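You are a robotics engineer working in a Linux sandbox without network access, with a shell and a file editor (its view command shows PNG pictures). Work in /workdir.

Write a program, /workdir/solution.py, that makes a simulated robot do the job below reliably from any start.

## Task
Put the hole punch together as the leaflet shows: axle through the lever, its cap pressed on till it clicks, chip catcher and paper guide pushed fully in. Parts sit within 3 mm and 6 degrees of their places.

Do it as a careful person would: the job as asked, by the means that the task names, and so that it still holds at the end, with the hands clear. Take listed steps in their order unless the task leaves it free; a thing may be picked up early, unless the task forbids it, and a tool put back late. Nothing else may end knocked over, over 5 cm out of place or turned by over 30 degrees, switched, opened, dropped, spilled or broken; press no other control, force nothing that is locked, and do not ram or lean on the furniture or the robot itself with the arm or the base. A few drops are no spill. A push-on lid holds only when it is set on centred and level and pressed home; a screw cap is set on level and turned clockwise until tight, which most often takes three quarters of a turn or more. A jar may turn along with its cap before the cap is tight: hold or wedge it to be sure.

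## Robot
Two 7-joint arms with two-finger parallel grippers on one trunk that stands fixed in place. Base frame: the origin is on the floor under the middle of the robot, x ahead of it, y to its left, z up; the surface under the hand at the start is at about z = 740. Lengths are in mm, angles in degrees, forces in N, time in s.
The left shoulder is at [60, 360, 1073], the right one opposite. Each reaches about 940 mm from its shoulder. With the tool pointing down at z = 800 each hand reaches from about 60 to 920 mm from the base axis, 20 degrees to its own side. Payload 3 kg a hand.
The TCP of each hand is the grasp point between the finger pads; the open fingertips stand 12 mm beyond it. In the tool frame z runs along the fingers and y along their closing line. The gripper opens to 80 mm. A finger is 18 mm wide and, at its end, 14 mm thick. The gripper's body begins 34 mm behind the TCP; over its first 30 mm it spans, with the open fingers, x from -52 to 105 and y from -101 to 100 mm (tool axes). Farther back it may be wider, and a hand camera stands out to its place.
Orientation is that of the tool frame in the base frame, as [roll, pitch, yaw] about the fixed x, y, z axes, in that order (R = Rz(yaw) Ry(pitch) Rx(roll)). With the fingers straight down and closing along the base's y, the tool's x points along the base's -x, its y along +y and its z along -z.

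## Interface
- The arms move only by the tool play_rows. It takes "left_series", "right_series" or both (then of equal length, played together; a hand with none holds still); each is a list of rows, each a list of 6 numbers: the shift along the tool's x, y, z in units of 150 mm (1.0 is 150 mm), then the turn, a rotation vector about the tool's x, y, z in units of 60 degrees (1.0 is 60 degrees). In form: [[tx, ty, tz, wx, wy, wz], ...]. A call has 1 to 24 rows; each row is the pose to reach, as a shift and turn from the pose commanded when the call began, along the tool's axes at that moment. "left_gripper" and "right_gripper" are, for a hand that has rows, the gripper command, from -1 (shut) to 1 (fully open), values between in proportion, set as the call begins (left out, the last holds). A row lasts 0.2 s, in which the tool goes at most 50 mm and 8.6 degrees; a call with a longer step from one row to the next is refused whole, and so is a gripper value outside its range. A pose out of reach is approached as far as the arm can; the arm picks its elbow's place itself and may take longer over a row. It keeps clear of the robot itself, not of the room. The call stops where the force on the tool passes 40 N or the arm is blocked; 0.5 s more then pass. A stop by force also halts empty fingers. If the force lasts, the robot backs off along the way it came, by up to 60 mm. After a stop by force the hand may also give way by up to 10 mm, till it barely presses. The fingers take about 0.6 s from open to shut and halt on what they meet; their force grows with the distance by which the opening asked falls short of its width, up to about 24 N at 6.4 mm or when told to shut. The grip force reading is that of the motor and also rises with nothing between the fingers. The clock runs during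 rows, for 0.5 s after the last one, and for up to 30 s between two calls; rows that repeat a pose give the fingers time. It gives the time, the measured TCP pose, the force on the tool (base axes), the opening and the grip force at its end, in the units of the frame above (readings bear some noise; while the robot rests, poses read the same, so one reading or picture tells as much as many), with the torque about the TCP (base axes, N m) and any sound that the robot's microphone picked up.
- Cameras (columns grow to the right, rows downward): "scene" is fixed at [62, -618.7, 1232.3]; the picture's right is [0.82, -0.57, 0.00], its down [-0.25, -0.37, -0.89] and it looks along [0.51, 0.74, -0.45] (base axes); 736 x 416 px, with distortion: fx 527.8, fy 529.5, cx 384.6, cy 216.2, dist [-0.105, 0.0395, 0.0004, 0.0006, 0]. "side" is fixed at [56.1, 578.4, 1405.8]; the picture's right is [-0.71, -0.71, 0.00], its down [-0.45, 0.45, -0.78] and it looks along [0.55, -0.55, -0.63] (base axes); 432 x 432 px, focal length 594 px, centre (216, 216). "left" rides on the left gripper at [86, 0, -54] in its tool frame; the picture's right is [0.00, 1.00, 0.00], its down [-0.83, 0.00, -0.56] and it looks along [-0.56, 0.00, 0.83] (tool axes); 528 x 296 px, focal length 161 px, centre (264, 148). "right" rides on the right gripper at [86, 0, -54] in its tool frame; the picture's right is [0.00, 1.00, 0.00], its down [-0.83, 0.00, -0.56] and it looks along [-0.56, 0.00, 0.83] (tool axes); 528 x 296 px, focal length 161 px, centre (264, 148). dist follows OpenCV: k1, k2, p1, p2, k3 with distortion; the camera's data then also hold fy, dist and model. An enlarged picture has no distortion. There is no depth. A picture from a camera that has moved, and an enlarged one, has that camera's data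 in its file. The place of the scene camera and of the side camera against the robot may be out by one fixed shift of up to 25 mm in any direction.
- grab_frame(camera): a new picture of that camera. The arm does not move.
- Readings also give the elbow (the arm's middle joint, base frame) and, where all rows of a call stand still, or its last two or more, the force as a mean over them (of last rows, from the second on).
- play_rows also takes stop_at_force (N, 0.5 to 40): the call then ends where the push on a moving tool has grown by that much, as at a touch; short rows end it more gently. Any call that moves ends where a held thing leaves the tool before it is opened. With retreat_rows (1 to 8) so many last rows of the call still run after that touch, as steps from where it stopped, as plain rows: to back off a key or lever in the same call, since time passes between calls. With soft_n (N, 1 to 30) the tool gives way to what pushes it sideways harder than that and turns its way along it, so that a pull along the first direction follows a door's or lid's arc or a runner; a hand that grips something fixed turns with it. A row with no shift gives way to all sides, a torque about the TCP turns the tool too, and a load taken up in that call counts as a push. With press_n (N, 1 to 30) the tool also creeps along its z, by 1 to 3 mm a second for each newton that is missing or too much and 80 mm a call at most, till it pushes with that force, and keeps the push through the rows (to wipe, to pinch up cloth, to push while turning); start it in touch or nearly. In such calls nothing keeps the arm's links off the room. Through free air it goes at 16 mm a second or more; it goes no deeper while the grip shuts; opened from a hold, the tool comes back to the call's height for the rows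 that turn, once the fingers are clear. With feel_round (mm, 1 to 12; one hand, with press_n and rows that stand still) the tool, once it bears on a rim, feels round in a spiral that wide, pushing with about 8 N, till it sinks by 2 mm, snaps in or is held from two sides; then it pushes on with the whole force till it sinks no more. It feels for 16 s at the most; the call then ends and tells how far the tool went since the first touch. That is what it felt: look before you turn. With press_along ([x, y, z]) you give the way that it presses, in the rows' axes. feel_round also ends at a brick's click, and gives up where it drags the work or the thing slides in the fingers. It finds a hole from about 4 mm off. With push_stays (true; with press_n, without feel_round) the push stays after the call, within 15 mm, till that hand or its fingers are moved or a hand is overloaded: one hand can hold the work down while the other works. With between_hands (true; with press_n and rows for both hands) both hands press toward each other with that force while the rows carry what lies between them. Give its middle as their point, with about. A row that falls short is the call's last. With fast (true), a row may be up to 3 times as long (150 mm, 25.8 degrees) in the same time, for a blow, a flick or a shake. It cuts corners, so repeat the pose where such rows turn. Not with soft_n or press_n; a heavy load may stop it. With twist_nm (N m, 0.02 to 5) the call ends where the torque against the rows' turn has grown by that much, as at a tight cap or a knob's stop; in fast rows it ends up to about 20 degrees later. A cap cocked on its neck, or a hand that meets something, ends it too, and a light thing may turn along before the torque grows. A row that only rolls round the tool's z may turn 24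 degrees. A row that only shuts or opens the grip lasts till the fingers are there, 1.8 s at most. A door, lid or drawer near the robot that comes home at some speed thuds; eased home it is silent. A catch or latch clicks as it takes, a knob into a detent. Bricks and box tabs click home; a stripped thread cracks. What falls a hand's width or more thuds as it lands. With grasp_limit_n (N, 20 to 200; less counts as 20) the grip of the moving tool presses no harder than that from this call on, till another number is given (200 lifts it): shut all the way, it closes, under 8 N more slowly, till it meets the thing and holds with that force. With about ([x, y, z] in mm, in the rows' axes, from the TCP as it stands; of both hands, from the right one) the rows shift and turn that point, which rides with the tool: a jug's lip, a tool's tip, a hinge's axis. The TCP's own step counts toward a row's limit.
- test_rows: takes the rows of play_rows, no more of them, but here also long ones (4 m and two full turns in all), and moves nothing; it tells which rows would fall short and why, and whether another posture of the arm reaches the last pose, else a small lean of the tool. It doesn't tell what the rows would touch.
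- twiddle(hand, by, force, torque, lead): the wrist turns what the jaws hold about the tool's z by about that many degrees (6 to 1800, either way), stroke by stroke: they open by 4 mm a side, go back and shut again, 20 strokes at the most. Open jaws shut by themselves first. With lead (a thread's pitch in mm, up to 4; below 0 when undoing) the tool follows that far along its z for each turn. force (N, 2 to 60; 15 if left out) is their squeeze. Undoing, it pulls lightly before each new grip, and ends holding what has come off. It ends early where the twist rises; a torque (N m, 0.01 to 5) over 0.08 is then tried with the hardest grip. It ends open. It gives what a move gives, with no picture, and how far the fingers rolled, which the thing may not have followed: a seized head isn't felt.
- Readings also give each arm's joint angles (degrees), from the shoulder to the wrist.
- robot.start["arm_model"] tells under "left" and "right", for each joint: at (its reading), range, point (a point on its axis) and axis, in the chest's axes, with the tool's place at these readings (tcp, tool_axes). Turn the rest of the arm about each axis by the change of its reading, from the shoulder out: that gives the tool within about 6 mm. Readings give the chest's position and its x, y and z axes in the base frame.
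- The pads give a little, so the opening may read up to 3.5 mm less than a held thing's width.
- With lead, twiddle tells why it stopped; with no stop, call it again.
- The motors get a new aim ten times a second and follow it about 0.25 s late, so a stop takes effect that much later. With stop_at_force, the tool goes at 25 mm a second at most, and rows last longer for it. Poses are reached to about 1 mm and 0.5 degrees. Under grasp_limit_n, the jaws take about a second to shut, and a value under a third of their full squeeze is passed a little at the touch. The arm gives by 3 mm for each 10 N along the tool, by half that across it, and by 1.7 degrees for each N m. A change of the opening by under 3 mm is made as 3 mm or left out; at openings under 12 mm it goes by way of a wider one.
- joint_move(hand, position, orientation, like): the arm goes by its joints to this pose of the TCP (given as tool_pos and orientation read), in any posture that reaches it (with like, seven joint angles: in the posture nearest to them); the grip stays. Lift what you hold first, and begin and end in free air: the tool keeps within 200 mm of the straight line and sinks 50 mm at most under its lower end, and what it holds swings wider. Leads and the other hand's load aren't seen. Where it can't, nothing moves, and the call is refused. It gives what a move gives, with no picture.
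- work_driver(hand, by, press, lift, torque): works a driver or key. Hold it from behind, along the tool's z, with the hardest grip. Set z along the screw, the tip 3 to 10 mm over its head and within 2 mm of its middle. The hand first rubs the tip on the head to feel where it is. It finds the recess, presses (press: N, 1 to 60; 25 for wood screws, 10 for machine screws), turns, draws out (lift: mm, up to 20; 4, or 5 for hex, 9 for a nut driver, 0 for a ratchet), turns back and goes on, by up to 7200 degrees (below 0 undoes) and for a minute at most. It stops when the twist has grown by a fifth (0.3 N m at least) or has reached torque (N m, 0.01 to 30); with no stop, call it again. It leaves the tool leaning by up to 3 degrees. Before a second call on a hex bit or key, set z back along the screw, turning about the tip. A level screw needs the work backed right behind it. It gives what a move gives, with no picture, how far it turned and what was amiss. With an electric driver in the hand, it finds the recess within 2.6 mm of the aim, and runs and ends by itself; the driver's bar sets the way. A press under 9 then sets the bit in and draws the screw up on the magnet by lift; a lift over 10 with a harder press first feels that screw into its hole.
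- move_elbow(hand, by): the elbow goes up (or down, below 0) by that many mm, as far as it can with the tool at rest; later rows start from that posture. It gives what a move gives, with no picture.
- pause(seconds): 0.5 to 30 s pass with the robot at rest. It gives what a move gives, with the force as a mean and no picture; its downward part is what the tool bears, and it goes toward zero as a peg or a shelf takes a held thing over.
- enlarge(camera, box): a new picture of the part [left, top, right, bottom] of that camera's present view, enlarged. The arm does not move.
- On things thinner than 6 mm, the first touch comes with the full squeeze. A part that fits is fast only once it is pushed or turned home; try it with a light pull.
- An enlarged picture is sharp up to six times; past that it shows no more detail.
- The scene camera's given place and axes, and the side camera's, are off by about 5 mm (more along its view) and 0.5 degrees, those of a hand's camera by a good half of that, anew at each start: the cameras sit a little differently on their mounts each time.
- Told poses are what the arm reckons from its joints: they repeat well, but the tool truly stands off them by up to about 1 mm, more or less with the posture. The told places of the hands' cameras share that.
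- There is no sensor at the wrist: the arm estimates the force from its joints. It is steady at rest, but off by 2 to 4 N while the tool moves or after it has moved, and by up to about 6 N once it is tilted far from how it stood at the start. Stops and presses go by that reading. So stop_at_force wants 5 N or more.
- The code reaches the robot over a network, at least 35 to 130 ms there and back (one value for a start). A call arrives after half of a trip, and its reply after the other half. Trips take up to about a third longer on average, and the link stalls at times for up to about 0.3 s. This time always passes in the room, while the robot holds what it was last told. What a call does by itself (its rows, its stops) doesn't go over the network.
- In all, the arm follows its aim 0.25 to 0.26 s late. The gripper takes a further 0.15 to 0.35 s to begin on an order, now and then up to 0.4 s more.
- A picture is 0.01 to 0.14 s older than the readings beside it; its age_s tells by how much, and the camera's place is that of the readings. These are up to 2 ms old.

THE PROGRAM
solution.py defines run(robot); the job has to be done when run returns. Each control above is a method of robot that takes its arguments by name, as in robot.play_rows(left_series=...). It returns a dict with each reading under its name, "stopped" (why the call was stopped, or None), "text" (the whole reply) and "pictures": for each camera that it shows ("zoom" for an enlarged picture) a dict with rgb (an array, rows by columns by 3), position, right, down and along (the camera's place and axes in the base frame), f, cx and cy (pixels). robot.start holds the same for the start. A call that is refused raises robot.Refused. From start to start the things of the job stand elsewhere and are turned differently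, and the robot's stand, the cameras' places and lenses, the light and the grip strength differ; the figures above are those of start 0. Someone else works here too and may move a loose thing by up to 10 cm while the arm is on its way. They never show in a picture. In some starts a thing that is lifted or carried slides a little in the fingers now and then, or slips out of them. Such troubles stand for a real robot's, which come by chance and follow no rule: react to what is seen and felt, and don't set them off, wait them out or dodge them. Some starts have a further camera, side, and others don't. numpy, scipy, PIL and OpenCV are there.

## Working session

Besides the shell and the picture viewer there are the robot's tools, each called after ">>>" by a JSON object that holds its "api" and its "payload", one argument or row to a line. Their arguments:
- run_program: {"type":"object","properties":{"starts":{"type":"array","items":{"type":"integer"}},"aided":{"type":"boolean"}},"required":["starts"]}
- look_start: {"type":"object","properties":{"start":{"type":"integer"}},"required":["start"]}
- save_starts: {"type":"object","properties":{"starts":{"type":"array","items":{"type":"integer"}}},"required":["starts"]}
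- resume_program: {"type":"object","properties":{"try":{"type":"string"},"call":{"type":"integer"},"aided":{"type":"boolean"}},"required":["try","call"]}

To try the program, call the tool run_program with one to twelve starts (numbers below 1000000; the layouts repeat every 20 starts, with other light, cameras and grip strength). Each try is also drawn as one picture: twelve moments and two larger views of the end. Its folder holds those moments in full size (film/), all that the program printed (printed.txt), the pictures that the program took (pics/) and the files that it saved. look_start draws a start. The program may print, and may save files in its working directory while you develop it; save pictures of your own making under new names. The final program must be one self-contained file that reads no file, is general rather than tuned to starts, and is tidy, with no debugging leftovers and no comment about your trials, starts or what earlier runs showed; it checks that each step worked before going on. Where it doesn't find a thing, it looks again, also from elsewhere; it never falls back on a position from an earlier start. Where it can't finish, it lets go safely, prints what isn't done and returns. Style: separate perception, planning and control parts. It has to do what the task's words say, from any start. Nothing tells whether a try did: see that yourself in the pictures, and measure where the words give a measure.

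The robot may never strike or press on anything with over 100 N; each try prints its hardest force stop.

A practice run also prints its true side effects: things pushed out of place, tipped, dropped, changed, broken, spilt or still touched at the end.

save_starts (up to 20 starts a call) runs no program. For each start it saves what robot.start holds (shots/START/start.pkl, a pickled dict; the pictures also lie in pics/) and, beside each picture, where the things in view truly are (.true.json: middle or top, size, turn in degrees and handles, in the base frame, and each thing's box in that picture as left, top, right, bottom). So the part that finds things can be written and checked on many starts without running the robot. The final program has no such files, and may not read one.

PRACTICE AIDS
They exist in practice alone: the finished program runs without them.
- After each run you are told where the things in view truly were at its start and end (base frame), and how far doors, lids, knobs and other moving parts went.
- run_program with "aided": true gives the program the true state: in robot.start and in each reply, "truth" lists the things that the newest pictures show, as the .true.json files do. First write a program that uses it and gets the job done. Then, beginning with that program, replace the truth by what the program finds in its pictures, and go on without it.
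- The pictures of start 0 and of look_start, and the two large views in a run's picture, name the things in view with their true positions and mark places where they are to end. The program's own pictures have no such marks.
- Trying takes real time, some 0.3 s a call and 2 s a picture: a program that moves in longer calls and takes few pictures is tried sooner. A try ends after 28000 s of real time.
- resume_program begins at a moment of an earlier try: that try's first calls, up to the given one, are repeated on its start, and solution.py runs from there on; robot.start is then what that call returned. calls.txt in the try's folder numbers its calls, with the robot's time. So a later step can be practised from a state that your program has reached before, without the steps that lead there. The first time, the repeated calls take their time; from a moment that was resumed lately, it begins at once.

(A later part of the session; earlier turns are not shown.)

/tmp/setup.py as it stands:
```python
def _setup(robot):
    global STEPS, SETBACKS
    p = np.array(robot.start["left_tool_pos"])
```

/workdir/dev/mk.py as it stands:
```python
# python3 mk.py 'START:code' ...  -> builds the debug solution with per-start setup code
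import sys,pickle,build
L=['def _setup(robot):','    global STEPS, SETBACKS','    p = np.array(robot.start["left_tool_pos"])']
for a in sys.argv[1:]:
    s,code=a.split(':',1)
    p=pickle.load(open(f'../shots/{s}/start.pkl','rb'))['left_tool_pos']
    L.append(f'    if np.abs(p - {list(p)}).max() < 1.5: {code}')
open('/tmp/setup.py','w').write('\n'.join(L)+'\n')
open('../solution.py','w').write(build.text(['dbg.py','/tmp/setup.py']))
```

```bash
cd /workdir/dev && python3 mk.py && cp -r src src_bak6
```

```text
(no output)
```

>>> {"api": "run_program", "payload": {
  "starts": [100,102,110,117]
}}

```text
start 100: the program ran to its end; ended at 1706 s after 931 calls; force stops 0; side effects: none; picture: runs/022_start100/film.png
truly, at the start (base frame, mm): return spring middle [458.0, 116.0, 750.0], turned 160.0 degrees; punch pin middle [652.0, 136.0, 754.0], turned 15.0 degrees; return spring middle [654.0, -55.0, 758.0], turned 86.0 degrees; punch pin middle [536.0, -152.0, 754.0], turned 166.0 degrees; punch lever middle [660.0, 236.0, 771.0], turned -180.0 degrees; lever axle middle [704.0, -142.0, 766.0], turned -180.0 degrees; chip catcher middle [424.0, -195.0, 758.0], turned -166.0 degrees; paper guide middle [475.0, 296.0, 763.0], turned 10.0 degrees; axle cap middle [579.0, -219.0, 761.0], turned 146.0 degrees; punch frame middle [630.0, 35.0, 795.0], turned -90.0 degrees; punch kit board middle [600.0, 35.0, 754.0], turned -90.0 degrees; teal t-shirt middle [562.0, 477.0, 784.0], its own corners (two of the hem, then the upper outer ends) [[570.0, 383.0, 743.0], [544.0, 487.0, 742.0], [691.0, 396.0, 752.0], [503.0, 408.0, 741.0]], the middle of its top edge [594.0, 587.0, 744.0], 12% lying open; hole punch leaflet middle [889.0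, 3.0, 873.0], turned -87.0 degrees
truly, at the end (base frame, mm): return spring middle [649.0, -5.0, 803.0], turned 144.0 degrees; punch pin middle [649.0, -5.0, 798.0], turned 106.0 degrees; return spring middle [646.0, 74.0, 803.0], turned 22.0 degrees; punch pin middle [646.0, 75.0, 798.0], turned 64.0 degrees; punch lever middle [626.0, 33.0, 837.0], turned -88.0 degrees; lever axle middle [690.0, 33.0, 826.0], turned -178.0 degrees; chip catcher middle [423.0, -195.0, 758.0], turned -166.0 degrees; paper guide middle [475.0, 296.0, 763.0], turned 10.0 degrees; axle cap middle [685.0, 113.0, 757.0], turned -13.0 degrees; teal t-shirt middle [562.0, 477.0, 784.0], its own corners (two of the hem, then the upper outer ends) [[570.0, 383.0, 743.0], [544.0, 487.0, 742.0], [691.0, 396.0, 752.0], [503.0, 408.0, 741.0]], the middle of its top edge [594.0, 587.0, 744.0], 12% lying open
truly, parts that move: clipboard clip turns from 0 (shut) to 30 (open) degrees: -0 at the start, -0 to -0 on the way, -0 at the end
Setback: the cap is not on its seat.
Setback: no cap is to be found.
Setback: no cap is to be found.
Setback: the cap is no longer there.
Not done: cap, catcher, guide

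start 102: the program ran to its end; ended at 1380 s after 761 calls; force stops 0; side effects: none; picture: runs/022_start102/film.png
truly, at the start (base frame, mm): return spring middle [670.0, 130.0, 758.0], turned -89.0 degrees; punch pin middle [463.0, 33.0, 750.0], turned -117.0 degrees; return spring middle [590.0, 133.0, 758.0], turned 90.0 degrees; punch pin middle [435.0, -23.0, 746.0], turned -50.0 degrees; punch lever middle [660.0, 236.0, 771.0], turned -180.0 degrees; lever axle middle [704.0, -142.0, 766.0], turned -180.0 degrees; chip catcher middle [464.0, -140.0, 760.0], turned -100.0 degrees; paper guide middle [504.0, 306.0, 762.0], turned -28.0 degrees; axle cap middle [579.0, -219.0, 761.0], turned 146.0 degrees; teal t-shirt middle [562.0, 477.0, 784.0], its own corners (two of the hem, then the upper outer ends) [[570.0, 383.0, 743.0], [544.0, 487.0, 742.0], [691.0, 396.0, 752.0], [503.0, 408.0, 741.0]], the middle of its top edge [594.0, 587.0, 744.0], 12% lying open; punch frame middle [630.0, 35.0, 795.0], turned -90.0 degrees; punch kit board middle [600.0, 35.0, 754.0], turned -90.0 degrees
truly, at the end (base frame, mm): return spring middle [649.0, -11.0, 803.0], turned 1.0 degrees; punch pin middle [649.0, 69.0, 798.0], turned 54.0 degrees; return spring middle [650.0, 68.0, 803.0], turned 69.0 degrees; punch pin middle [649.0, -11.0, 799.0], turned 40.0 degrees; punch lever middle [627.0, 29.0, 837.0], turned -90.0 degrees; lever axle middle [691.0, 25.0, 826.0], turned 180.0 degrees; chip catcher middle [464.0, -140.0, 760.0], turned -99.0 degrees; paper guide middle [504.0, 306.0, 762.0], turned -28.0 degrees; axle cap middle [692.0, 99.0, 757.0], turned 176.0 degrees; teal t-shirt middle [562.0, 477.0, 784.0], its own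 corners (two of the hem, then the upper outer ends) [[570.0, 383.0, 743.0], [544.0, 487.0, 742.0], [691.0, 396.0, 752.0], [503.0, 408.0, 741.0]], the middle of its top edge [594.0, 587.0, 744.0], 12% lying open
truly, parts that move: clipboard clip turns from 0 (shut) to 30 (open) degrees: -0 at the start, -0 to -0 on the way, -0 at the end
Setback: the cap is not on its seat.
Setback: the cap is no longer there.
Setback: the cap is no longer there.
Setback: no cap is to be found.
Not done: cap, catcher, guide

start 110: the program ran to its end; ended at 369 s after 199 calls; force stops 0; side effects: none; picture: runs/022_start110/film.png
truly, at the start (base frame, mm): return spring middle [721.0, 71.0, 758.0], turned 11.0 degrees; punch pin middle [771.0, -297.0, 754.0], turned -100.0 degrees; return spring middle [646.0, 142.0, 758.0], turned -81.0 degrees; punch pin middle [684.0, -144.0, 754.0], turned 57.0 degrees; punch lever middle [760.0, 186.0, 771.0], turned -180.0 degrees; lever axle middle [804.0, -192.0, 766.0], turned -180.0 degrees; chip catcher middle [447.0, -43.0, 753.0], turned -89.0 degrees; paper guide middle [607.0, 228.0, 762.0], turned 144.0 degrees; axle cap middle [679.0, -269.0, 761.0], turned 146.0 degrees; punch frame middle [730.0, -15.0, 795.0], turned -90.0 degrees; punch kit board middle [700.0, -15.0, 754.0], turned -90.0 degrees; teal t-shirt middle [662.0, 427.0, 784.0], its own corners (two of the hem, then the upper outer ends) [[670.0, 333.0, 743.0], [644.0, 437.0, 742.0], [791.0, 346.0, 752.0], [603.0, 358.0, 741.0]], the middle of its top edge [694.0, 537.0, 744.0], 12% lying open
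truly, at the end (base frame, mm): return spring middle [745.0, -55.0, 803.0], turned 82.0 degrees; punch pin middle [515.0, -145.0, 746.0], turned 89.0 degrees; return spring middle [749.0, 22.0, 802.0], turned -115.0 degrees; punch pin middle [684.0, -144.0, 754.0], turned 57.0 degrees; punch lever middle [760.0, 186.0, 771.0], turned -180.0 degrees; lever axle middle [804.0, -191.0, 766.0], turned -180.0 degrees; chip catcher middle [447.0, -43.0, 753.0], turned -89.0 degrees; paper guide middle [607.0, 228.0, 762.0], turned 144.0 degrees; axle cap middle [679.0, -269.0, 761.0], turned 146.0 degrees; teal t-shirt middle [662.0, 427.0, 784.0], its own corners (two of the hem, then the upper outer ends) [[670.0, 333.0, 743.0], [644.0, 437.0, 742.0], [791.0, 346.0, 752.0], [603.0, 358.0, 741.0]], the middle of its top edge [694.0, 537.0, 744.0], 12% lying open
Setback: the part is not in the hand as it should be.
Setback: the arm does not get home.
Setback: the arm does not get home.
Setback: the arm does not get home.
Not done: pin, pin, lever, axle, cap, catcher, guide

start 117: the program ran to its end; ended at 900 s after 447 calls; force stops 0; side effects: none; picture: runs/022_start117/film.png
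truly, at the start (base frame, mm): return spring middle [527.0, 93.0, 758.0], turned 101.0 degrees; punch pin middle [480.0, 104.0, 754.0], turned 40.0 degrees; return spring middle [500.0, 63.0, 758.0], turned -90.0 degrees; punch pin middle [515.0, -207.0, 754.0], turned 53.0 degrees; punch lever middle [665.0, 208.0, 771.0], turned 29.0 degrees; lever axle middle [704.0, -141.0, 766.0], turned -180.0 degrees; chip catcher middle [540.0, -88.0, 761.0], turned -165.0 degrees; paper guide middle [470.0, 235.0, 762.0], turned -43.0 degrees; axle cap middle [579.0, -219.0, 761.0], turned 146.0 degrees; teal t-shirt middle [562.0, 477.0, 784.0], its own corners (two of the hem, then the upper outer ends) [[570.0, 383.0, 743.0], [544.0, 487.0, 742.0], [691.0, 397.0, 752.0], [503.0, 408.0, 741.0]], the middle of its top edge [594.0, 587.0, 744.0], 12% lying open; punch frame middle [630.0, 35.0, 795.0], turned -90.0 degrees; punch kit board middle [600.0, 35.0, 754.0], turned -90.0 degrees
truly, at the end (base frame, mm): return spring middle [645.0, -5.0, 803.0], turned -65.0 degrees; punch pin middle [645.0, -5.0, 799.0], turned 131.0 degrees; return spring middle [645.0, 75.0, 803.0], turned 0.0 degrees; punch pin middle [645.0, 75.0, 799.0], turned 66.0 degrees; punch lever middle [595.0, 204.0, 760.0], turned 13.0 degrees; lever axle middle [704.0, -141.0, 766.0], turned -180.0 degrees; chip catcher middle [540.0, -88.0, 761.0], turned -165.0 degrees; paper guide middle [470.0, 235.0, 762.0], turned -43.0 degrees; axle cap middle [579.0, -219.0, 761.0], turned 146.0 degrees; teal t-shirt middle [562.0, 477.0, 784.0], its own corners (two of the hem, then the upper outer ends) [[570.0, 383.0, 743.0], [544.0, 487.0, 742.0], [691.0, 397.0, 752.0], [503.0, 408.0, 741.0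]], the middle of its top edge [594.0, 587.0, 744.0], 12% lying open
Setback: the lever is no longer there.
Setback: the fingers met something at the lever.
Setback: the fingers met something at the lever.
Setback: the fingers met something at the lever.
Not done: lever, axle, cap, catcher, guide
```

```bash
cd /workdir/runs; cat > /workdir/dev/tf <<'EOF'
#!/bin/bash
# tf RUN [from] [to] : filtered trace
grep -v "face\|slid\|share \|reach left\|'by': 300\|   angles\|  elbow\|mount" /workdir/runs/$1*/trace.txt | awk -F'[[|]' -v a=${2:-0} -v b=${3:-99999} '$2+0>=a && $2+0<=b || $2==""' | sed 's/  */ /g; s/\[ /[/g; s/ \]/]/g' | cut -c1-${W:-190}
EOF
chmod +x /workdir/dev/tf; /workdir/dev/tf 022_start100 0 480
```

```text
[0|0] cwd /workdir/runs/022_start100 [540.5, 220.3, 1010.4]
[38|122] survey [629.27 34.84 747.65 0. 0. -0.03] lever[659 235 769] 0.49 catcher[422 -195 757] 0.51 guide[475 296 762] 0.49 axle[704 -140 766] 0.35 pin[535 -151 753] 0.48 pin[651 135 754] 0
[45|159] plan spring right 0.8 [453 115 760] lean0@-0 yaw-0 -> [639 -4 812] lean0@-45 yaw-18 g[20. 0. 5.] short 0
[54|174] shut right 12.8 41.9
[62|195] measure dframe [0.98 0.23 1.31 0.08 0.08 0.05] dload [0.05 0. -1.2 0. 0.08 -0.] part [13.76 -38.56 64.76 0. 0. 1.]
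[66|201] measure dframe [0.04 -0.04 0.12 0. -0. 0.06] dload [0. -0. -0. 0. 0. 0.] part [14.7 -40.11 52.44 -0. 0. 1.]
[74|211] measure dframe [0.21 -0.15 0.07 -0. -0. 0.04] dload [-0. -0. -0. 0. -0. 0.] part [14.16 -39.82 45.27 0. 0. 1.]
[87|244] plan spring left 0.8 [653 -56 768] lean11@72 yaw-108 -> [644 75 812] lean11@-0 yaw180 g[20. 0. 1.] short 0
[88|251] MISS right [-0.16 0.74 -2.42 -0.15 0.2 0.19] [-0.2 1.1 -2.9] q[3 -23 -10 136 -12 81 -27] d[-12 -4 4] gap 591
[96|265] shut left 12.8 41.9
[101|287] call right {} stopped: None ['right hand out of reach, approached as far as the arm can: row 11 (row 11: the arm would meet the other arm; short by 22.0 mm and 2.0 degrees)'] [523.
[101|287] MISS right [13.63 -11.77 -13.43 -0.03 2.3 0.54] [1.2 1.1 -0.4] q[26 2 9 140 9 12 -13] d[-1 0 0] gap 45
[104|300] measure dframe [-0.99 -0.53 0.23 -0.02 -0.03 -0.08] dload [0.89 0.09 0.1 -0.16 -0.8 0.] part [16.78 39.77 64.63 0.02 0. 1.]
[112|317] measure dframe [-0.03 -0.07 -0.14 0.01 0. -0.05] dload [-0. 0. -0. -0. -0. -0.] part [14.91 39.17 52.1 0. -0. 1.]
[120|331] measure dframe [0.02 0.03 -0.06 0.01 -0.01 0.] dload [-0. 0. -0. -0. -0. -0.] part [14.53 39.45 44.95 -0. -0. 1.]
[137|386] plan pin right 1.9 [540 -129 764] lean48@-103 yaw77 -> [637 77 823] lean34@-18 yaw-18 g[49.1 0. 7.] short 0
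[145|400] shut right 14.7 42.2
[154|428] measure dframe [1.39 0.29 1.32 0.09 0.02 0.01] dload [0.45 0.01 -0.23 0.27 0.4 -0.2] part [12.39 39.86 79.66 0.01 0.01 1.]
[160|437] measure dframe [-0.08 -0.15 0.05 -0.01 0.01 0.04] dload [-0. 0. 0. -0. -0.01 0.] part [15.26 40.2 68.78 -0. -0. 1.]
[168|448] measure dframe [0.19 0.03 -0.07 0. -0. 0.04] dload [-0. -0. 0. 0. -0. -0.] part [15.83 39.82 49.05 -0. -0. 1.]
[173|456] measure dframe [0.11 -0.13 0.35 -0.02 0.01 0.] dload [-1.13 0.06 1.67 -0.02 -4.18 -0.07] part [19.83 38.47 26.27 -0.07 0.02 1.]
[187|496] plan pin left 1.2 [655 121 764] lean19@-80 yaw100 -> [399 111 756] lean19@90 yaw-90 g[41.1 0. 8.] STAGING
[195|509] shut left 14.7 41.8
[207|541] plan pin right 2.1 [400 118 757] lean49@-91 yaw89 -> [637 -3 821] lean34@-18 yaw-18 g[47.1 0. 8.] short 0
[217|557] shut right 14.7 41.7
[226|579] measure dframe [0.26 0.36 1.27 0.04 0.04 0.12] dload [0.27 -0.04 -0.64 0.28 0.45 -0.13] part [14.03 -40.09 80.77 0. 0. 1.]
[234|589] measure dframe [-0. 0.27 0.05 -0. 0.01 0.08] dload [0. -0. -0. 0. -0.01 -0.] part [14.77 -40.47 68.74 0. 0. 1.]
[242|599] measure dframe [0.17 -0.09 0.04 0.01 -0.01 0.06] dload [0. -0. -0. 0. 0.01 -0.] part [14.2 -40.53 49.6 0. 0. 1.]
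[249|609] measure dframe [0.03 0.05 0.26 0.01 -0. -0.02] dload [1.17 -0.02 0.17 0.09 2.91 -0.04] part [12.1 -39.14 25.42 0.05 -0.02 1.]
[265|648] plan lever left 0.5 [659 239 772] lean0@101 yaw-90 -> [621 35 838] lean0@0 yaw0 g[66.22 0. 11.6] short 0
[273|659] shut left 33.8 41.7
[284|685] measure dframe [0.31 0.03 -0.52 -0.05 0.02 -0.1] dload [-0.02 -0.01 0.04 -0.16 -0.55 -0.01] part [56.68 -0.03 127.46 -1. 0. -0.01]
[291|694] measure dframe [0.38 0.16 0.26 -0.01 -0. -0.04] dload [0. -0. 0. -0. 0.03 0.] part [56.35 -0.65 112.73 -1. 0. 0.]
[312|719] measure dframe [0.37 1.09 0.14 -0.01 -0. 0.38] dload [0. 0. 0. -0. 0. 0.01] part [56.88 -1.01 89.19 -1. 0.01 0.]
[333|747] measure dframe [0.59 -0.04 -0.09 0. 0.03 -0.09] dload [0. -0. 0. -0. -0.04 -0.] part [56.38 -0.41 79.27 -1. -0. -0.]
[343|769] MISS left [2.02 -2.01 -0.08 -0.12 0. -0.29] [1.1 0.7 -2.4] q[44 -34 -44 135 -27 87 -11] d[-46 -20 20] gap 588
[343|769] straighten left q[44 -34 -44 135 -27 87 -11] d[-46 -20 20] gap 588
[350|783] plan axle right 1.2 [705 -214 767] lean0@90 yaw90 -> [687 -38 829] lean0@90 yaw90 g[146.2 0. 2.] short 0
[359|794] shut right 16.9 41.6
[371|819] measure dframe [-0.12 1.32 0.71 -0.02 -0.02 0.2] dload [1.31 -0.04 -1.56 0.01 0.05 0.27] part [57.71 -80.86 79.88 -0.01 -1. 0.]
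[378|826] measure dframe [0.12 0.94 -0.36 0. 0.01 0.08] dload [0. -0. -0.01 0. -0.02 -0.] part [57.13 -66.69 79.33 -0. -1. 0.]
[387|841] measure dframe [0.07 -0.43 0.07 -0.01 0.03 0.03] dload [-1.52 -0.01 0.76 0. -1.13 0.02] part [56.48 -42.79 81.34 0. -1. -0.02]
[396|880] touch left [687 113 833] lean30@-89 yaw-89 [-0.7 -0.9 -1.5] q[-1 40 21 104 29 33 -99] d[6 -6 4] gap 177
[397|888] call right {'stop_at_force': 17} stopped: None [] [688.1 -42.3 828.8] F [1.2 1.6 -3.] Fo [-0.7 -1. -1.5] w 16.9
[398|898] call right {'stop_at_force': 18} stopped: stopped in row 24 [] [688.8 -35.7 829.] F [-1.6 -1. -2.1] Fo [0.5 1.1 -2.3] w 16.9
[412|929] plan cap left 1.5 [579 -222 769] lean0@91 yaw-89 -> [686 111 835] lean0@91 yaw91 g[12.4 0. 8.] short 0
[421|943] shut left 16.6 42.0
[432|967] measure dframe [-0.44 -0.89 0.94 -0.2 0.04 -0.1] dload [-0.4 0.11 -0.41 -0.16 1.84 0.14] part [56.51 89.54 79.35 -0. 1. -0.03]
[441|978] measure dframe [0.07 0.12 -0.18 -0.01 0.01 -0.04] dload [2.16 -0.08 -0.74 0.09 -7.93 -0.22] part [57.18 75.93 79.24 -0.01 0.99 0.14]
[445|983] shut right 0.0 32.5
[449|993] touch right [688 -55 828] lean50@90 yaw90 [2.5 0. -2.] q[-1 46 23 98 56 39 -122] d[3 -2 1] gap 70
[450|995] call left {'stop_at_force': 17} stopped: None [] [687.4 120.7 834.4] F [-1.2 4.8 -1.3] Fo [1.6 -2.9 -2.2] w 16.6
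[451|1007] call left {'stop_at_force': 30} stopped: stopped in row 24 [] [688.5 113.6 833.9] F [2.1 2.3 -0.4] Fo [1.8 0.3 -1.1] w 16.3
[465|1039] SETBACK the cap is not on its seat
```

```bash
cd /workdir/dev; cat show.py; ls ../runs/022_start100 | grep "^d4" | tr '\n' ' '; grep -n "^\[4[0-6]" ../runs/022_start100/trace.txt | grep "examine\|share\|slid" | cut -c1-170; sed -n 445,453p ../runs/022_start100/calls.txt; python3 show.py 022_start100 405 432 441
```

```text
import sys,glob,cv2,numpy as np
run=sorted(glob.glob('/workdir/runs/'+sys.argv[1]+'*'))[-1]
fs=[f for p in sys.argv[2:] for f in sorted(glob.glob(run+'/d'+p+'*.jpg'))]
tiles=[]
for f in fs:
    im=cv2.imread(f)
    for y in range(0,im.shape[0],296):
        for x in range(0,im.shape[1],528):
            t=im[y:y+296,x:x+528].copy()
            if t.mean()>2:
                cv2.putText(t,f.split('/')[-1][:-4],(3,14),0,0.5,(0,255,255),1);tiles.append(t)
cols=3 if len(tiles)>4 else 2
tiles+=[0*tiles[0]]*(-len(tiles)%cols)
cv2.imwrite('/tmp/m.png',np.vstack([np.hstack(tiles[i:i+cols]) for i in range(0,len(tiles),cols)]));print(len(tiles))
d406_axle.jpg d412_inspect_cap.jpg d416_cap.jpg d432_cap.jpg d441_cap.jpg d460_cap.jpg d465_cap.jpg d489_axle.jpg 8:[45|150] inspect spring True [457.61 115.47 749.65] axis [0. 0. 1.] share 0.36
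222:[406|915]   share frame 0.44 [630.24  36.21 748.54  -0.01   0.01   0.6 ]
223:[406|915]   share axle 0.39 [686.43 108.41 827.77   0.19   0.21 -89.49]
224:[406|915] examine axle short 0.4 share 0.39 [ 0.4 -0.   0.   0.   0.   0. ]
227:[412|928] inspect cap True [ 578.68 -218.72  760.96] axis [ 0.01 -1.   -0.  ] share 0.41
229:[416|937]   share cap 0.34 [ 577.98 -212.08  760.97    0.05    0.05  -90.64]
234:[432|966]   share frame 0.47 [629.75  35.42 748.51  -0.15   0.02   0.52]
235:[432|966]   slid True
236:[432|966]   share cap 0.25 in hand [12.98  0.17  7.81 -1.   -0.    0.03]
237:[432|967]   share cap 0.25 in hand [12.97  0.17  7.85 -1.   -0.    0.03]
241:[441|977]   share frame 0.52 [629.86  35.31 748.52  -0.2    0.04   0.47]
242:[441|977]   slid False
243:[441|977]   share cap 0.03 in hand [12.98  0.17  7.81 -1.   -0.    0.03]
244:[441|978]   share cap 0.19 in hand [13.94  0.03  8.79 -0.99  0.   -0.11]
253:[460|1027]   share frame 0.48 [631.49  33.46 747.91  -0.03   0.07   1.83]
254:[460|1027]   share cap 0.04 [687.52  98.39 826.17   0.49  -0.36  92.27]
257:[465|1039]   share frame 0.43 [631.61  33.85 747.97   0.01  -0.07   1.61]
258:[465|1039]   share cap 0.03 [686.17  95.15 826.99  -0.24   0.13  91.76]
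260:[465|1039] examine cap short 0.6 share 0.03 [-2.25  0.65 -0.15 -0.    0.24  0.15]
445 804.6 s play_rows
446 808.2 s play_rows
447 809.9 s play_rows
448 810.9 s play_rows
449 811.8 s play_rows
450 813.0 s play_rows
451 818.6 s play_rows
452 820.0 s play_rows
453 821.6 s play_rows
9
```

```bash
cd /workdir/dev; ./tf 022_start102 330 500
```

```text
[340|758] plan axle right 2.4 [705 -218 770] lean23@90 yaw-90 -> [689 -42 833] lean22@90 yaw-90 g[150.2 0. 6.] short 0
[348|767] shut right 17.0 23.4
[360|791] measure dframe [-1.85 0.04 0.35 0.1 -0.15 0.3] dload [0.87 0.03 -0.52 0.05 0.14 -0.2] part [57.2 -77.83 80.4 0. -1. -0.]
[369|800] measure dframe [0.38 -0.05 -0.08 0.02 0. -0.17] dload [0. -0. -0. 0. -0.01 -0.01] part [57. -65.11 79.28 0.01 -1. 0.]
[378|812] measure dframe [-0.36 -0.7 0.15 -0. 0.02 -0.1] dload [0. 0. 0. -0. -0. 0.] part [56.72 -43.71 78. 0.01 -1. 0.]
[387|837] touch left [686 112 831] lean40@-90 yaw-90 [-1.4 1.5 1.1] q[26 40 -12 101 68 50 -124] d[-29 19 -8] gap 174
[388|851] call right {'stop_at_force': 17} stopped: None [] [687. -49.1 832.5] F [0.3 -0.6 -0.7] Fo [-1.7 0.9 0.9] w 17.0
[389|864] call right {'stop_at_force': 18} stopped: None [] [688.4 -43.1 831.6] F [-3.5 -17.7 -0.1] Fo [-1.9 14.1 1.4] w 17.0
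[393|879] MISS left [-0.06 -2.42 -0.74 0.35 -0.1 -0.19] [0.5 -3.1 -0.6] q[22 -26 -27 136 -18 82 -21] d[-29 -10 10] gap 400
[402|902] plan cap left 0.9 [578 -216 769] lean1@90 yaw-90 -> [691 103 835] lean0@-92 yaw-92 g[12.4 0. 8.] short 0
[406|911] MISS left [1.16 -0.59 4.15 0.1 0.07 0.05] [-0.3 -2.2 1.] q[49 63 -2 60 1 58 -42] d[-4 4 -2] gap 154
[407|914] MISS left [0.72 -1.43 -2.71 -0.2 0.1 0.] [-1. -1.9 -0.2] q[22 -26 -26 136 -18 83 -21] d[-28 -10 10] gap 587
[414|923] shut left 17.0 23.2
[424|944] measure dframe [1.42 -1.09 1.11 0.01 0.01 0.] dload [1.48 0.14 -0.71 -0.13 -6.03 -0.41] part [54.37 91.29 80.02 -0.01 0.99 -0.11]
[431|952] measure dframe [0.02 0.13 0.06 0.01 -0. -0.01] dload [6.4 -0.09 -6. -0.01 1.47 0.22] part [57.24 82.65 85.43 -0. 1. 0.02]
[431|952] NOT IN
[440|969] measure dframe [-0.41 -0.56 0.17 -0.01 0.11 0.02] dload [0.51 -0.02 -0.91 -0.01 -1.6 0.08] part [56.47 90.24 79.46 0. 1. -0.02]
[449|979] measure dframe [0.25 0.37 0.24 0.01 0.01 -0.02] dload [0. -0. 0. -0. -0. 0.] part [57.41 77.31 78.2 0. 1. 0.]
[453|984] shut right 0.0 17.1
[457|993] touch right [688 -62 834] lean30@89 yaw88 [0.8 -0.4 1.1] q[3 42 21 100 28 32 -93] d[5 -6 3] gap 75
[458|996] call left {'stop_at_force': 17} stopped: None [] [693.3 103.6 825.6] F [-0.6 5.5 0.1] Fo [0.4 -7.1 0.6] w 17.0
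[459|1009] call left {'stop_at_force': 30} stopped: stopped in row 23 [] [694.2 97.4 822.7] F [0.8 1.2 1.7] Fo [0.1 -1. 0.8] w 16.6
[473|1040] SETBACK the cap is not on its seat
[492|1074] survey [635.75 27.56 747.84 0. 0. -1.48] catcher[463 -140 760] 0.42 guide[506 307 761] 0.39 cap[366 -430 749] 0.28
```

View /tmp/m.png

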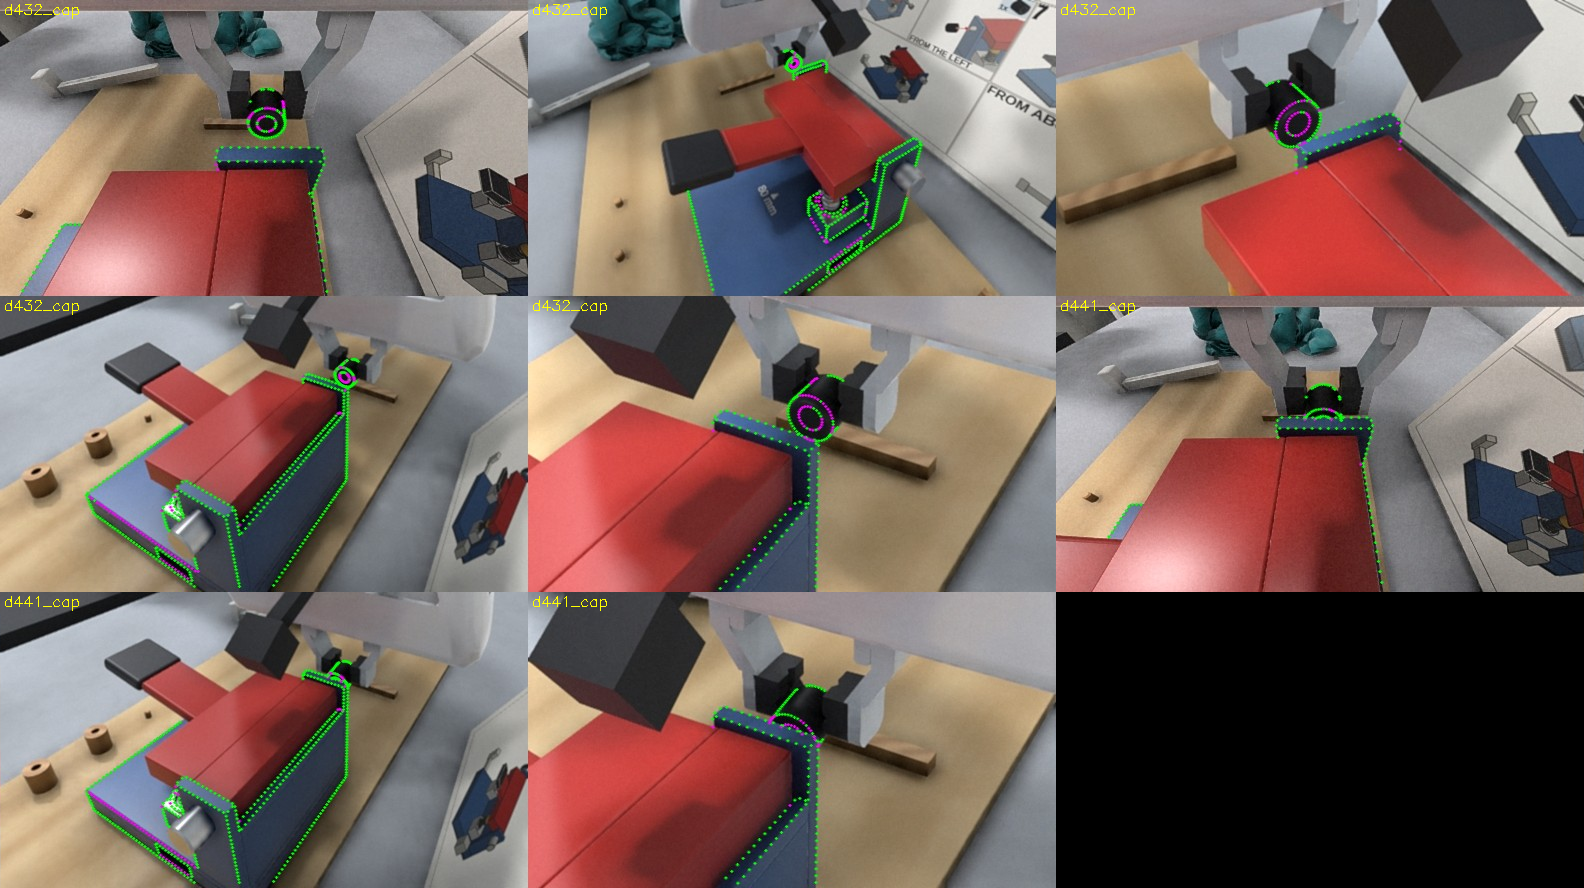

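```bash
cd /workdir/dev; grep -l "snap" ../runs/*/trace.txt; grep -h -B9 -A4 "snap" ../runs/018*/trace.txt | grep -v "face\|share\|reach left" | sed 's/  */ /g' | cut -c1-230 | head -30; echo; ./tf 022_start110 100 200; ./tf 022_start117 215 330
```

```text
[107|301] measure dframe [1.06 0.61 1.01 0.06 0.01 0.03] dload [1.21 -0. 0.1 0. -0.05 -0.] part [13. -40.44 63.89 -0. 0.01 1.]
[113|311] measure dframe [-0.13 -0.02 0.04 0. -0.01 0.02] dload [-0. -0. 0. 0. -0. -0.] part [15.26 -39.51 53.15 -0.01 -0.01 1.]
[121|323] measure dframe [0.35 0.15 -0.07 0. 0. -0.] dload [-0. -0. 0. 0. -0. -0.] part [14.78 -39.76 45.03 0. -0. 1.]
[123|329] NOROUTE left [747 -55 853] lean12@2 yaw-0 -> [430 440 1100] lean15@155 yaw-25 q[26 58 9 64 -18 50 41] d[12 -13 5] gap 32
[125|338] MISS left [-2.1 2.82 1.82 0.2 0.1 0.39] [1.4 -1. 0.3] q[-10 -22 2 136 -8 79 -32] d[0 0 0] gap 550
[136|377] plan pin right 2.4 [752 -296 765] lean15@-9 yaw-9 -> [738 30 819] lean68@-36 yaw144 g[45.1 0. 8.] short 0
[145|394] shut right 14.6 43.4
[156|433] measure dframe [-0.19 -0.33 -0.42 -0.1 0.05 0.03] dload [0.59 0.1 5.17 -0.17 12.13 0.02] part [25.9 32.03 83.12 -0.17 0.12 0.98]
[164|445] measure dframe [0.03 0.08 0.24 -0. -0. 0.02] dload [-0.74 -0.08 0.48 0.58 7.83 0.48] part [20.68 37.48 69.97 -0.12 0.07 0.99]
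[171|457] measure dframe [-0.05 -0.02 0.13 0. -0. 0.03] dload [-1.51 0.01 2.34 0.02 11.9 0.04] part [23.13 33.84 49.86 -0.16 0.12 0.98]
[175|468] call right {'stop_at_force': 8} stopped: stopped in row 7 ( [] [735.1 32.9 829.8] F [1.5 0.9 1.2] Fo [-0.3 -0.7 0.5] w 14.4
[175|468] NOT IN
[182|480] SETBACK the part is not in the hand as it should be
[183|483] call left {} stopped: None ['left hand out of reach, approached as far as the arm can: row 2 (row 2: the arm is stretched; short by 20.0 mm and 0.0 degrees)'] [793.8 112.5 1043.7] 
[183|483] MISS left [-466.74 -143.07 -66.78 -1.66 -21.52 95.92] [-0.3 0. 0.2] q[9 64 27 23 -11 97 -100] d[20 -18 4] gap 21
[184|485] call left {} stopped: None ['left hand out of reach, approached as far as the arm can: row 1 (row 1: the arm is stretched; short by 11.0 mm and 0.0 degrees)'] [792. 112.9 1052.1] F
[184|485] MISS left [-462.83 -143.47 -74.43 -1.58 -21.43 95.94] [0.7 -0.3 1.8] q[8 63 27 24 -11 97 -100] d[18 -16 3] gap 24
[185|486] call left {} stopped: None ['left hand out of reach, approached as far as the arm can: row 1 (row 1: the arm is stretched; short by 16.0 mm and 0.0 degrees)'] [790.1 113.4 1057.9] 
[185|486] MISS left [-459.46 -143.82 -79.53 -1.74 -21.44 95.91] [0. 0.6 1.1] q[9 64 27 23 -11 98 -100] d[21 -19 3] gap 26
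[185|486] SETBACK the arm does not get home
[186|488] call left {} stopped: None ['left hand out of reach, approached as far as the arm can: row 1 (row 1: the arm is stretched; short by 11.0 mm and 0.0 degrees)'] [788.5 113.6 1066.8] 
[186|488] MISS left [-455.68 -144.31 -87.73 -1.81 -21.52 95.9] [1.9 -0.5 1.] q[8 60 26 28 -9 96 -99] d[19 -16 4] gap 29
[187|489] call left {} stopped: None ['left hand out of reach, approached as far as the arm can: row 1 (row 1: the arm is stretched; short by 17.0 mm and 0.0 degrees)'] [787.7 114.7 1070.9] 
[187|489] MISS left [-453.46 -143.65 -91.38 -1.81 -21.52 95.9] [0.7 -0.3 1.] q[8 59 24 29 -8 96 -100] d[15 -13 3] gap 31
[188|490] call left {} stopped: None ['left hand out of reach, approached as far as the arm can: row 1 (row 1: the arm is stretched; short by 11.0 mm and 0.0 degrees)'] [785.8 113.9 1080.8] 
[188|490] MISS left [-449.57 -145.18 -100.58 -2.12 -21.7 95.83] [1.7 -0.3 1.9] q[9 58 20 30 -4 96 -100] d[11 -9 2] gap 34
[188|490] SETBACK the arm does not get home
[189|492] call left {} stopped: None ['left hand out of reach, approached as far as the arm can: row 1 (row 1: the arm is stretched; short by 17.0 mm and 0.0 degrees)'] [784.8 114.5 1083.6] 
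[189|492] MISS left [-447.72 -145.06 -102.99 -2.12 -21.7 95.83] [1.4 -0.1 0.9] q[9 57 20 30 -4 96 -100] d[13 -11 2] gap 36
[190|493] call left {} stopped: None ['left hand out of reach, approached as far as the arm can: row 1 (row 1: the arm is stretched; short by 17.0 mm and 0.0 degrees)'] [784.1 115.6 1086.3] 
[190|493] MISS left [-445.96 -144.36 -105.31 -2.12 -21.7 95.83] [0.9 0.5 1.5] q[9 57 20 29 -4 97 -100] d[13 -11 2] gap 37
[191|494] call left {} stopped: None ['left hand out of reach, approached as far as the arm can: row 1 (row 1: the arm is stretched; short by 16.0 mm and 0.0 degrees)'] [782.9 116.1 1091.8] 
[191|494] MISS left [-443.28 -144.41 -110.29 -2.12 -21.7 95.83] [0.4 0.4 2.6] q[9 58 20 28 -4 98 -100] d[11 -9 2] gap 40
[191|494] SETBACK the arm does not get home
[192|496] call left {} stopped: None ['left hand out of reach, approached as far as the arm can: row 1 (row 1: the arm is stretched; short by 11.0 mm and 0.0 degrees)'] [780.8 116.7 1100.9] 
[192|496] MISS left [-438.84 -144.75 -118.52 -2.27 -21.87 95.8] [0.7 0.1 1.7] q[10 57 19 28 -3 98 -100] d[10 -8 2] gap 45
[195|507] call right {'stop_at_force': 6} stopped: stopped in row 1 ( [] [535.9 -144.8 782.] F [-0.8 1.3 1.3] Fo [0. -0.5 0.9] w 14.4
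[227|561] plan pin right 2.1 [531 -220 765] lean27@141 yaw141 -> [640 80 819] lean56@-36 yaw144 g[45.1 0. 8.] short 0
[236|576] shut right 14.7 38.5
[244|597] measure dframe [-1.84 0.4 0.22 -0.07 0.14 0.04] dload [0.59 -0.01 -2.19 -0.99 0.68 -1.4] part [14.35 39.03 82.98 0.01 0.03 1.]
[252|607] measure dframe [0.02 -0.03 0.11 0.01 -0.01 -0.01] dload [0. 0. -0. -0. -0.01 -0.] part [14.3 40.29 69.07 0. 0.01 1.]
[260|616] measure dframe [0.14 0.04 0.16 0.01 -0. 0.] dload [-0. 0. 0. -0. -0. 0.] part [15.18 40.13 49. -0. -0. 1.]
[264|621] call right {'stop_at_force': 8} stopped: stopped in row 4 ( [] [639.6 80.8 835.1] F [-1.4 -2.8 0.5] Fo [-0.7 -0.6 2.7] w 14.7
[264|621] NOT IN
[271|634] measure dframe [0.05 -0.11 0.35 -0.05 0.15 0.07] dload [-0.02 0.03 0.11 -0.06 0.02 -0.03] part [14.94 40.64 81.3 0. -0.01 1.]
[279|643] measure dframe [-0.19 -0.01 0.22 0.01 0.01 -0.04] dload [-0. 0. -0. 0. -0.01 0.] part [15.1 39.84 68.98 0. -0.01 1.]
[287|651] measure dframe [-0.13 -0. -0.09 0.01 -0.01 -0.01] dload [-0. 0. -0. -0. -0. 0.] part [14.84 39.68 49.37 0. 0. 1.]
[295|663] measure dframe [0.22 0.11 0.09 0.01 -0. -0.05] dload [-0. 0. -0. -0. -0. 0.] part [14.71 39.76 26.6 0. 0. 1.]
[309|697] plan lever left 0.5 [665 205 772] lean0@-84 yaw-61 -> [622 35 839] lean0@-180 yaw-180 g[66.22 0. 11.6] short 0
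[312|702] SETBACK the lever is no longer there
```

```bash
cd /workdir/dev; grep -l "snap" ../runs/*/*.txt; grep -h -B6 -A3 "snap" ../runs/01[678]*/printed.txt | grep -v "face\|share\|reach left" | sed 's/  */ /g' | cut -c1-230 | head -24; echo;  ./tf 022_start117 312 450; grep "inspect lever\|share lever" ../runs/022_start117/trace.txt | cut -c1-150; python3 show.py 022_start110 156 164
```

```text
../runs/019_start17/printed.txt

[312|702] SETBACK the lever is no longer there
[331|747] survey [631.97 35.23 748.08 0. 0. 0.] lever[597 204 759] 0.45 catcher[542 -87 761] 0.47 guide[473 235 762] 0.48 axle[708 -141 767] 0.37 cap[581 -218 762] 0.40
[351|806] plan lever right 0.6 [595 200 766] lean4@-67 yaw103 -> [621 35 843] lean15@-180 yaw0 g[67.12 0. 15.98] short 0
[358|820] call right {'stop_at_force': 8} stopped: stopped in row 6 ( [] [596.2 201.9 769.2] F [-1. -0.1 0.5] Fo [0. -1.3 2.4] w 45.8
[358|820] SETBACK the fingers met something at the lever
[377|867] survey [631.84 35.07 748.08 0. 0. 0.05] lever[597 204 759] 0.45 catcher[542 -87 762] 0.46 guide[472 234 762] 0.48 axle[708 -141 767] 0.35 cap[581 -218 762] 0.42
[396|926] plan lever left 0.8 [595 200 763] lean12@103 yaw-77 -> [620 35 841] lean0@-180 yaw-180 g[67.64 0. 14.05] short 0
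[401|934] call left {'stop_at_force': 8} stopped: stopped in row 5 ( [] [596.2 199.2 767.8] F [0.3 -1.1 3.8] Fo [-0.7 0.3 -1.3] w 45.8
[401|934] SETBACK the fingers met something at the lever
[402|937] straighten left q[44 -33 -44 135 -27 87 -12] d[-46 -19 19] gap 645
[421|983] survey [631.98 35.1 748.08 0. 0. 0.01] lever[597 204 759] 0.45 catcher[542 -88 761] 0.46 guide[472 235 762] 0.48 axle[708 -141 767] 0.35 cap[581 -218 762] 0.41
[440|1040] plan lever left 0.8 [596 200 763] lean12@103 yaw-77 -> [620 35 841] lean0@-180 yaw-180 g[67.64 0. 14.05] short 0
[445|1048] call left {'stop_at_force': 8} stopped: stopped in row 6 ( [] [597.2 197.7 767.3] F [-0.1 -0.8 4.2] Fo [-0.1 0.3 -0.1] w 45.5
[445|1048] SETBACK the fingers met something at the lever
[446|1051] straighten left q[31 -28 -34 136 -21 83 -18] d[-36 -14 14] gap 645
[309|696] inspect lever True [663.93 207.39 770.  ] axis [ 0.49 -0.87  0.  ] share 0.35
[312|702]   share lever 0.01 [638.58 259.96 759.96  -0.11  -0.09 -60.93]
[351|806] inspect lever True [593.56 204.44 760.37] axis [ 0.22 -0.96 -0.19] share 0.34
[356|818]   share lever 0.40 [580.32 268.41 762.71   7.98   8.78 -76.4 ]
[396|925] inspect lever True [594.28 204.51 759.87] axis [ 0.23 -0.95 -0.2 ] share 0.37
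[399|932]   share lever 0.36 [580.07 265.82 762.81   7.72   9.74 -76.25]
[440|1039] inspect lever True [594.32 204.48 759.85] axis [ 0.23 -0.95 -0.2 ] share 0.39
[443|1046]   share lever 0.36 [580.56 265.57 762.78   7.69   9.74 -76.29]
6
```

View /tmp/m.png

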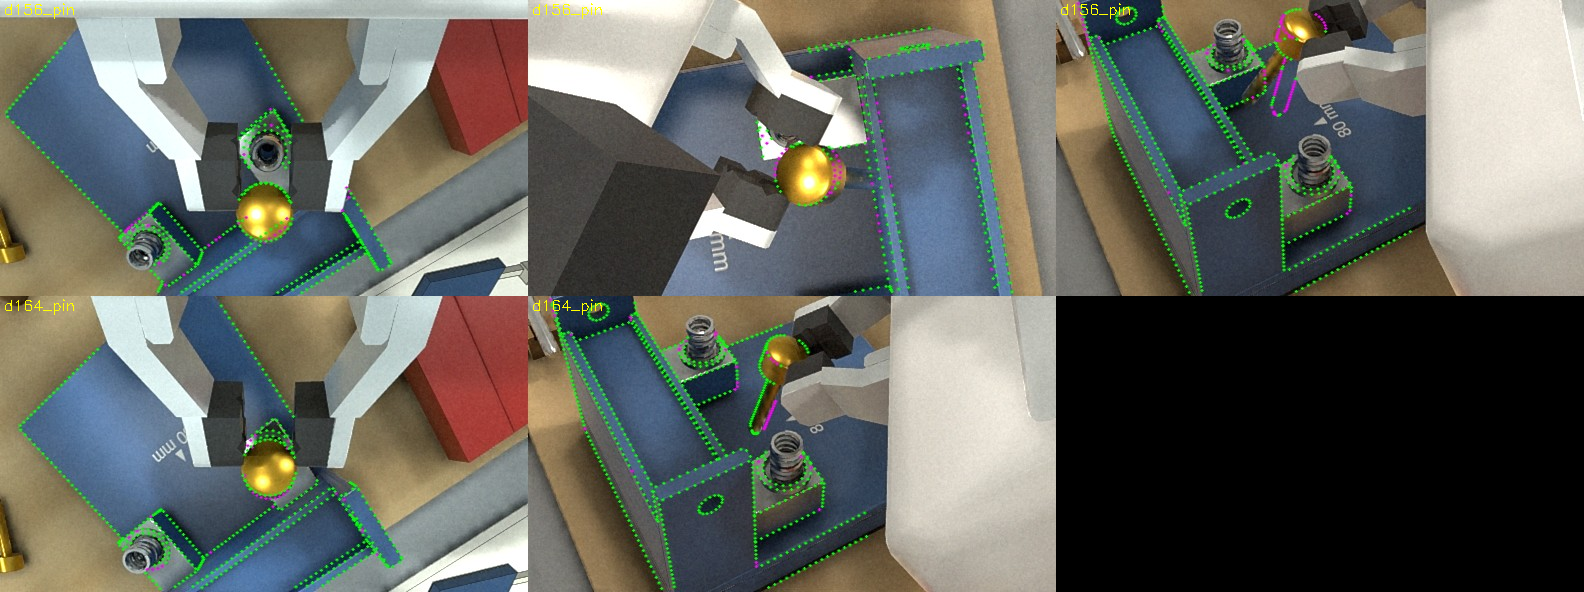

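```bash
cd /workdir/dev; python3 show.py 022_start117 396 399 356; grep -h -B12 -A3 "snap" ../runs/019_start17/printed.txt | grep -v "face\|share\|reach left" | sed 's/  */ /g' | cut -c1-230 | head -24
```

```text
4
['t: 694.5', "left joints allow a turn about the tool's z of: [170.0, -190.0]", 'heard: snap', "stopped in row 19 (left hand): the force on the tool changed by as much as was asked; the commanded pose now lies on the row's line, a
left [29.1, 41.3, -7.1, 93.9, -0.6, 47.1, -65.2] [691.0, 104.6, 835.0]
[29.1, 41.3, -7.1, 93.9, -0.6, 47.0, -65.2] [691.1, 104.6, 835.0] 695.4 None ['t: 695.4', 'left hand out of reach, approached as far as the arm can: row 1']
right [-3.6, 45.3, 29.0, 99.6, 16.0, 31.2, -87.4] [689.9, -57.4, 833.9]
```

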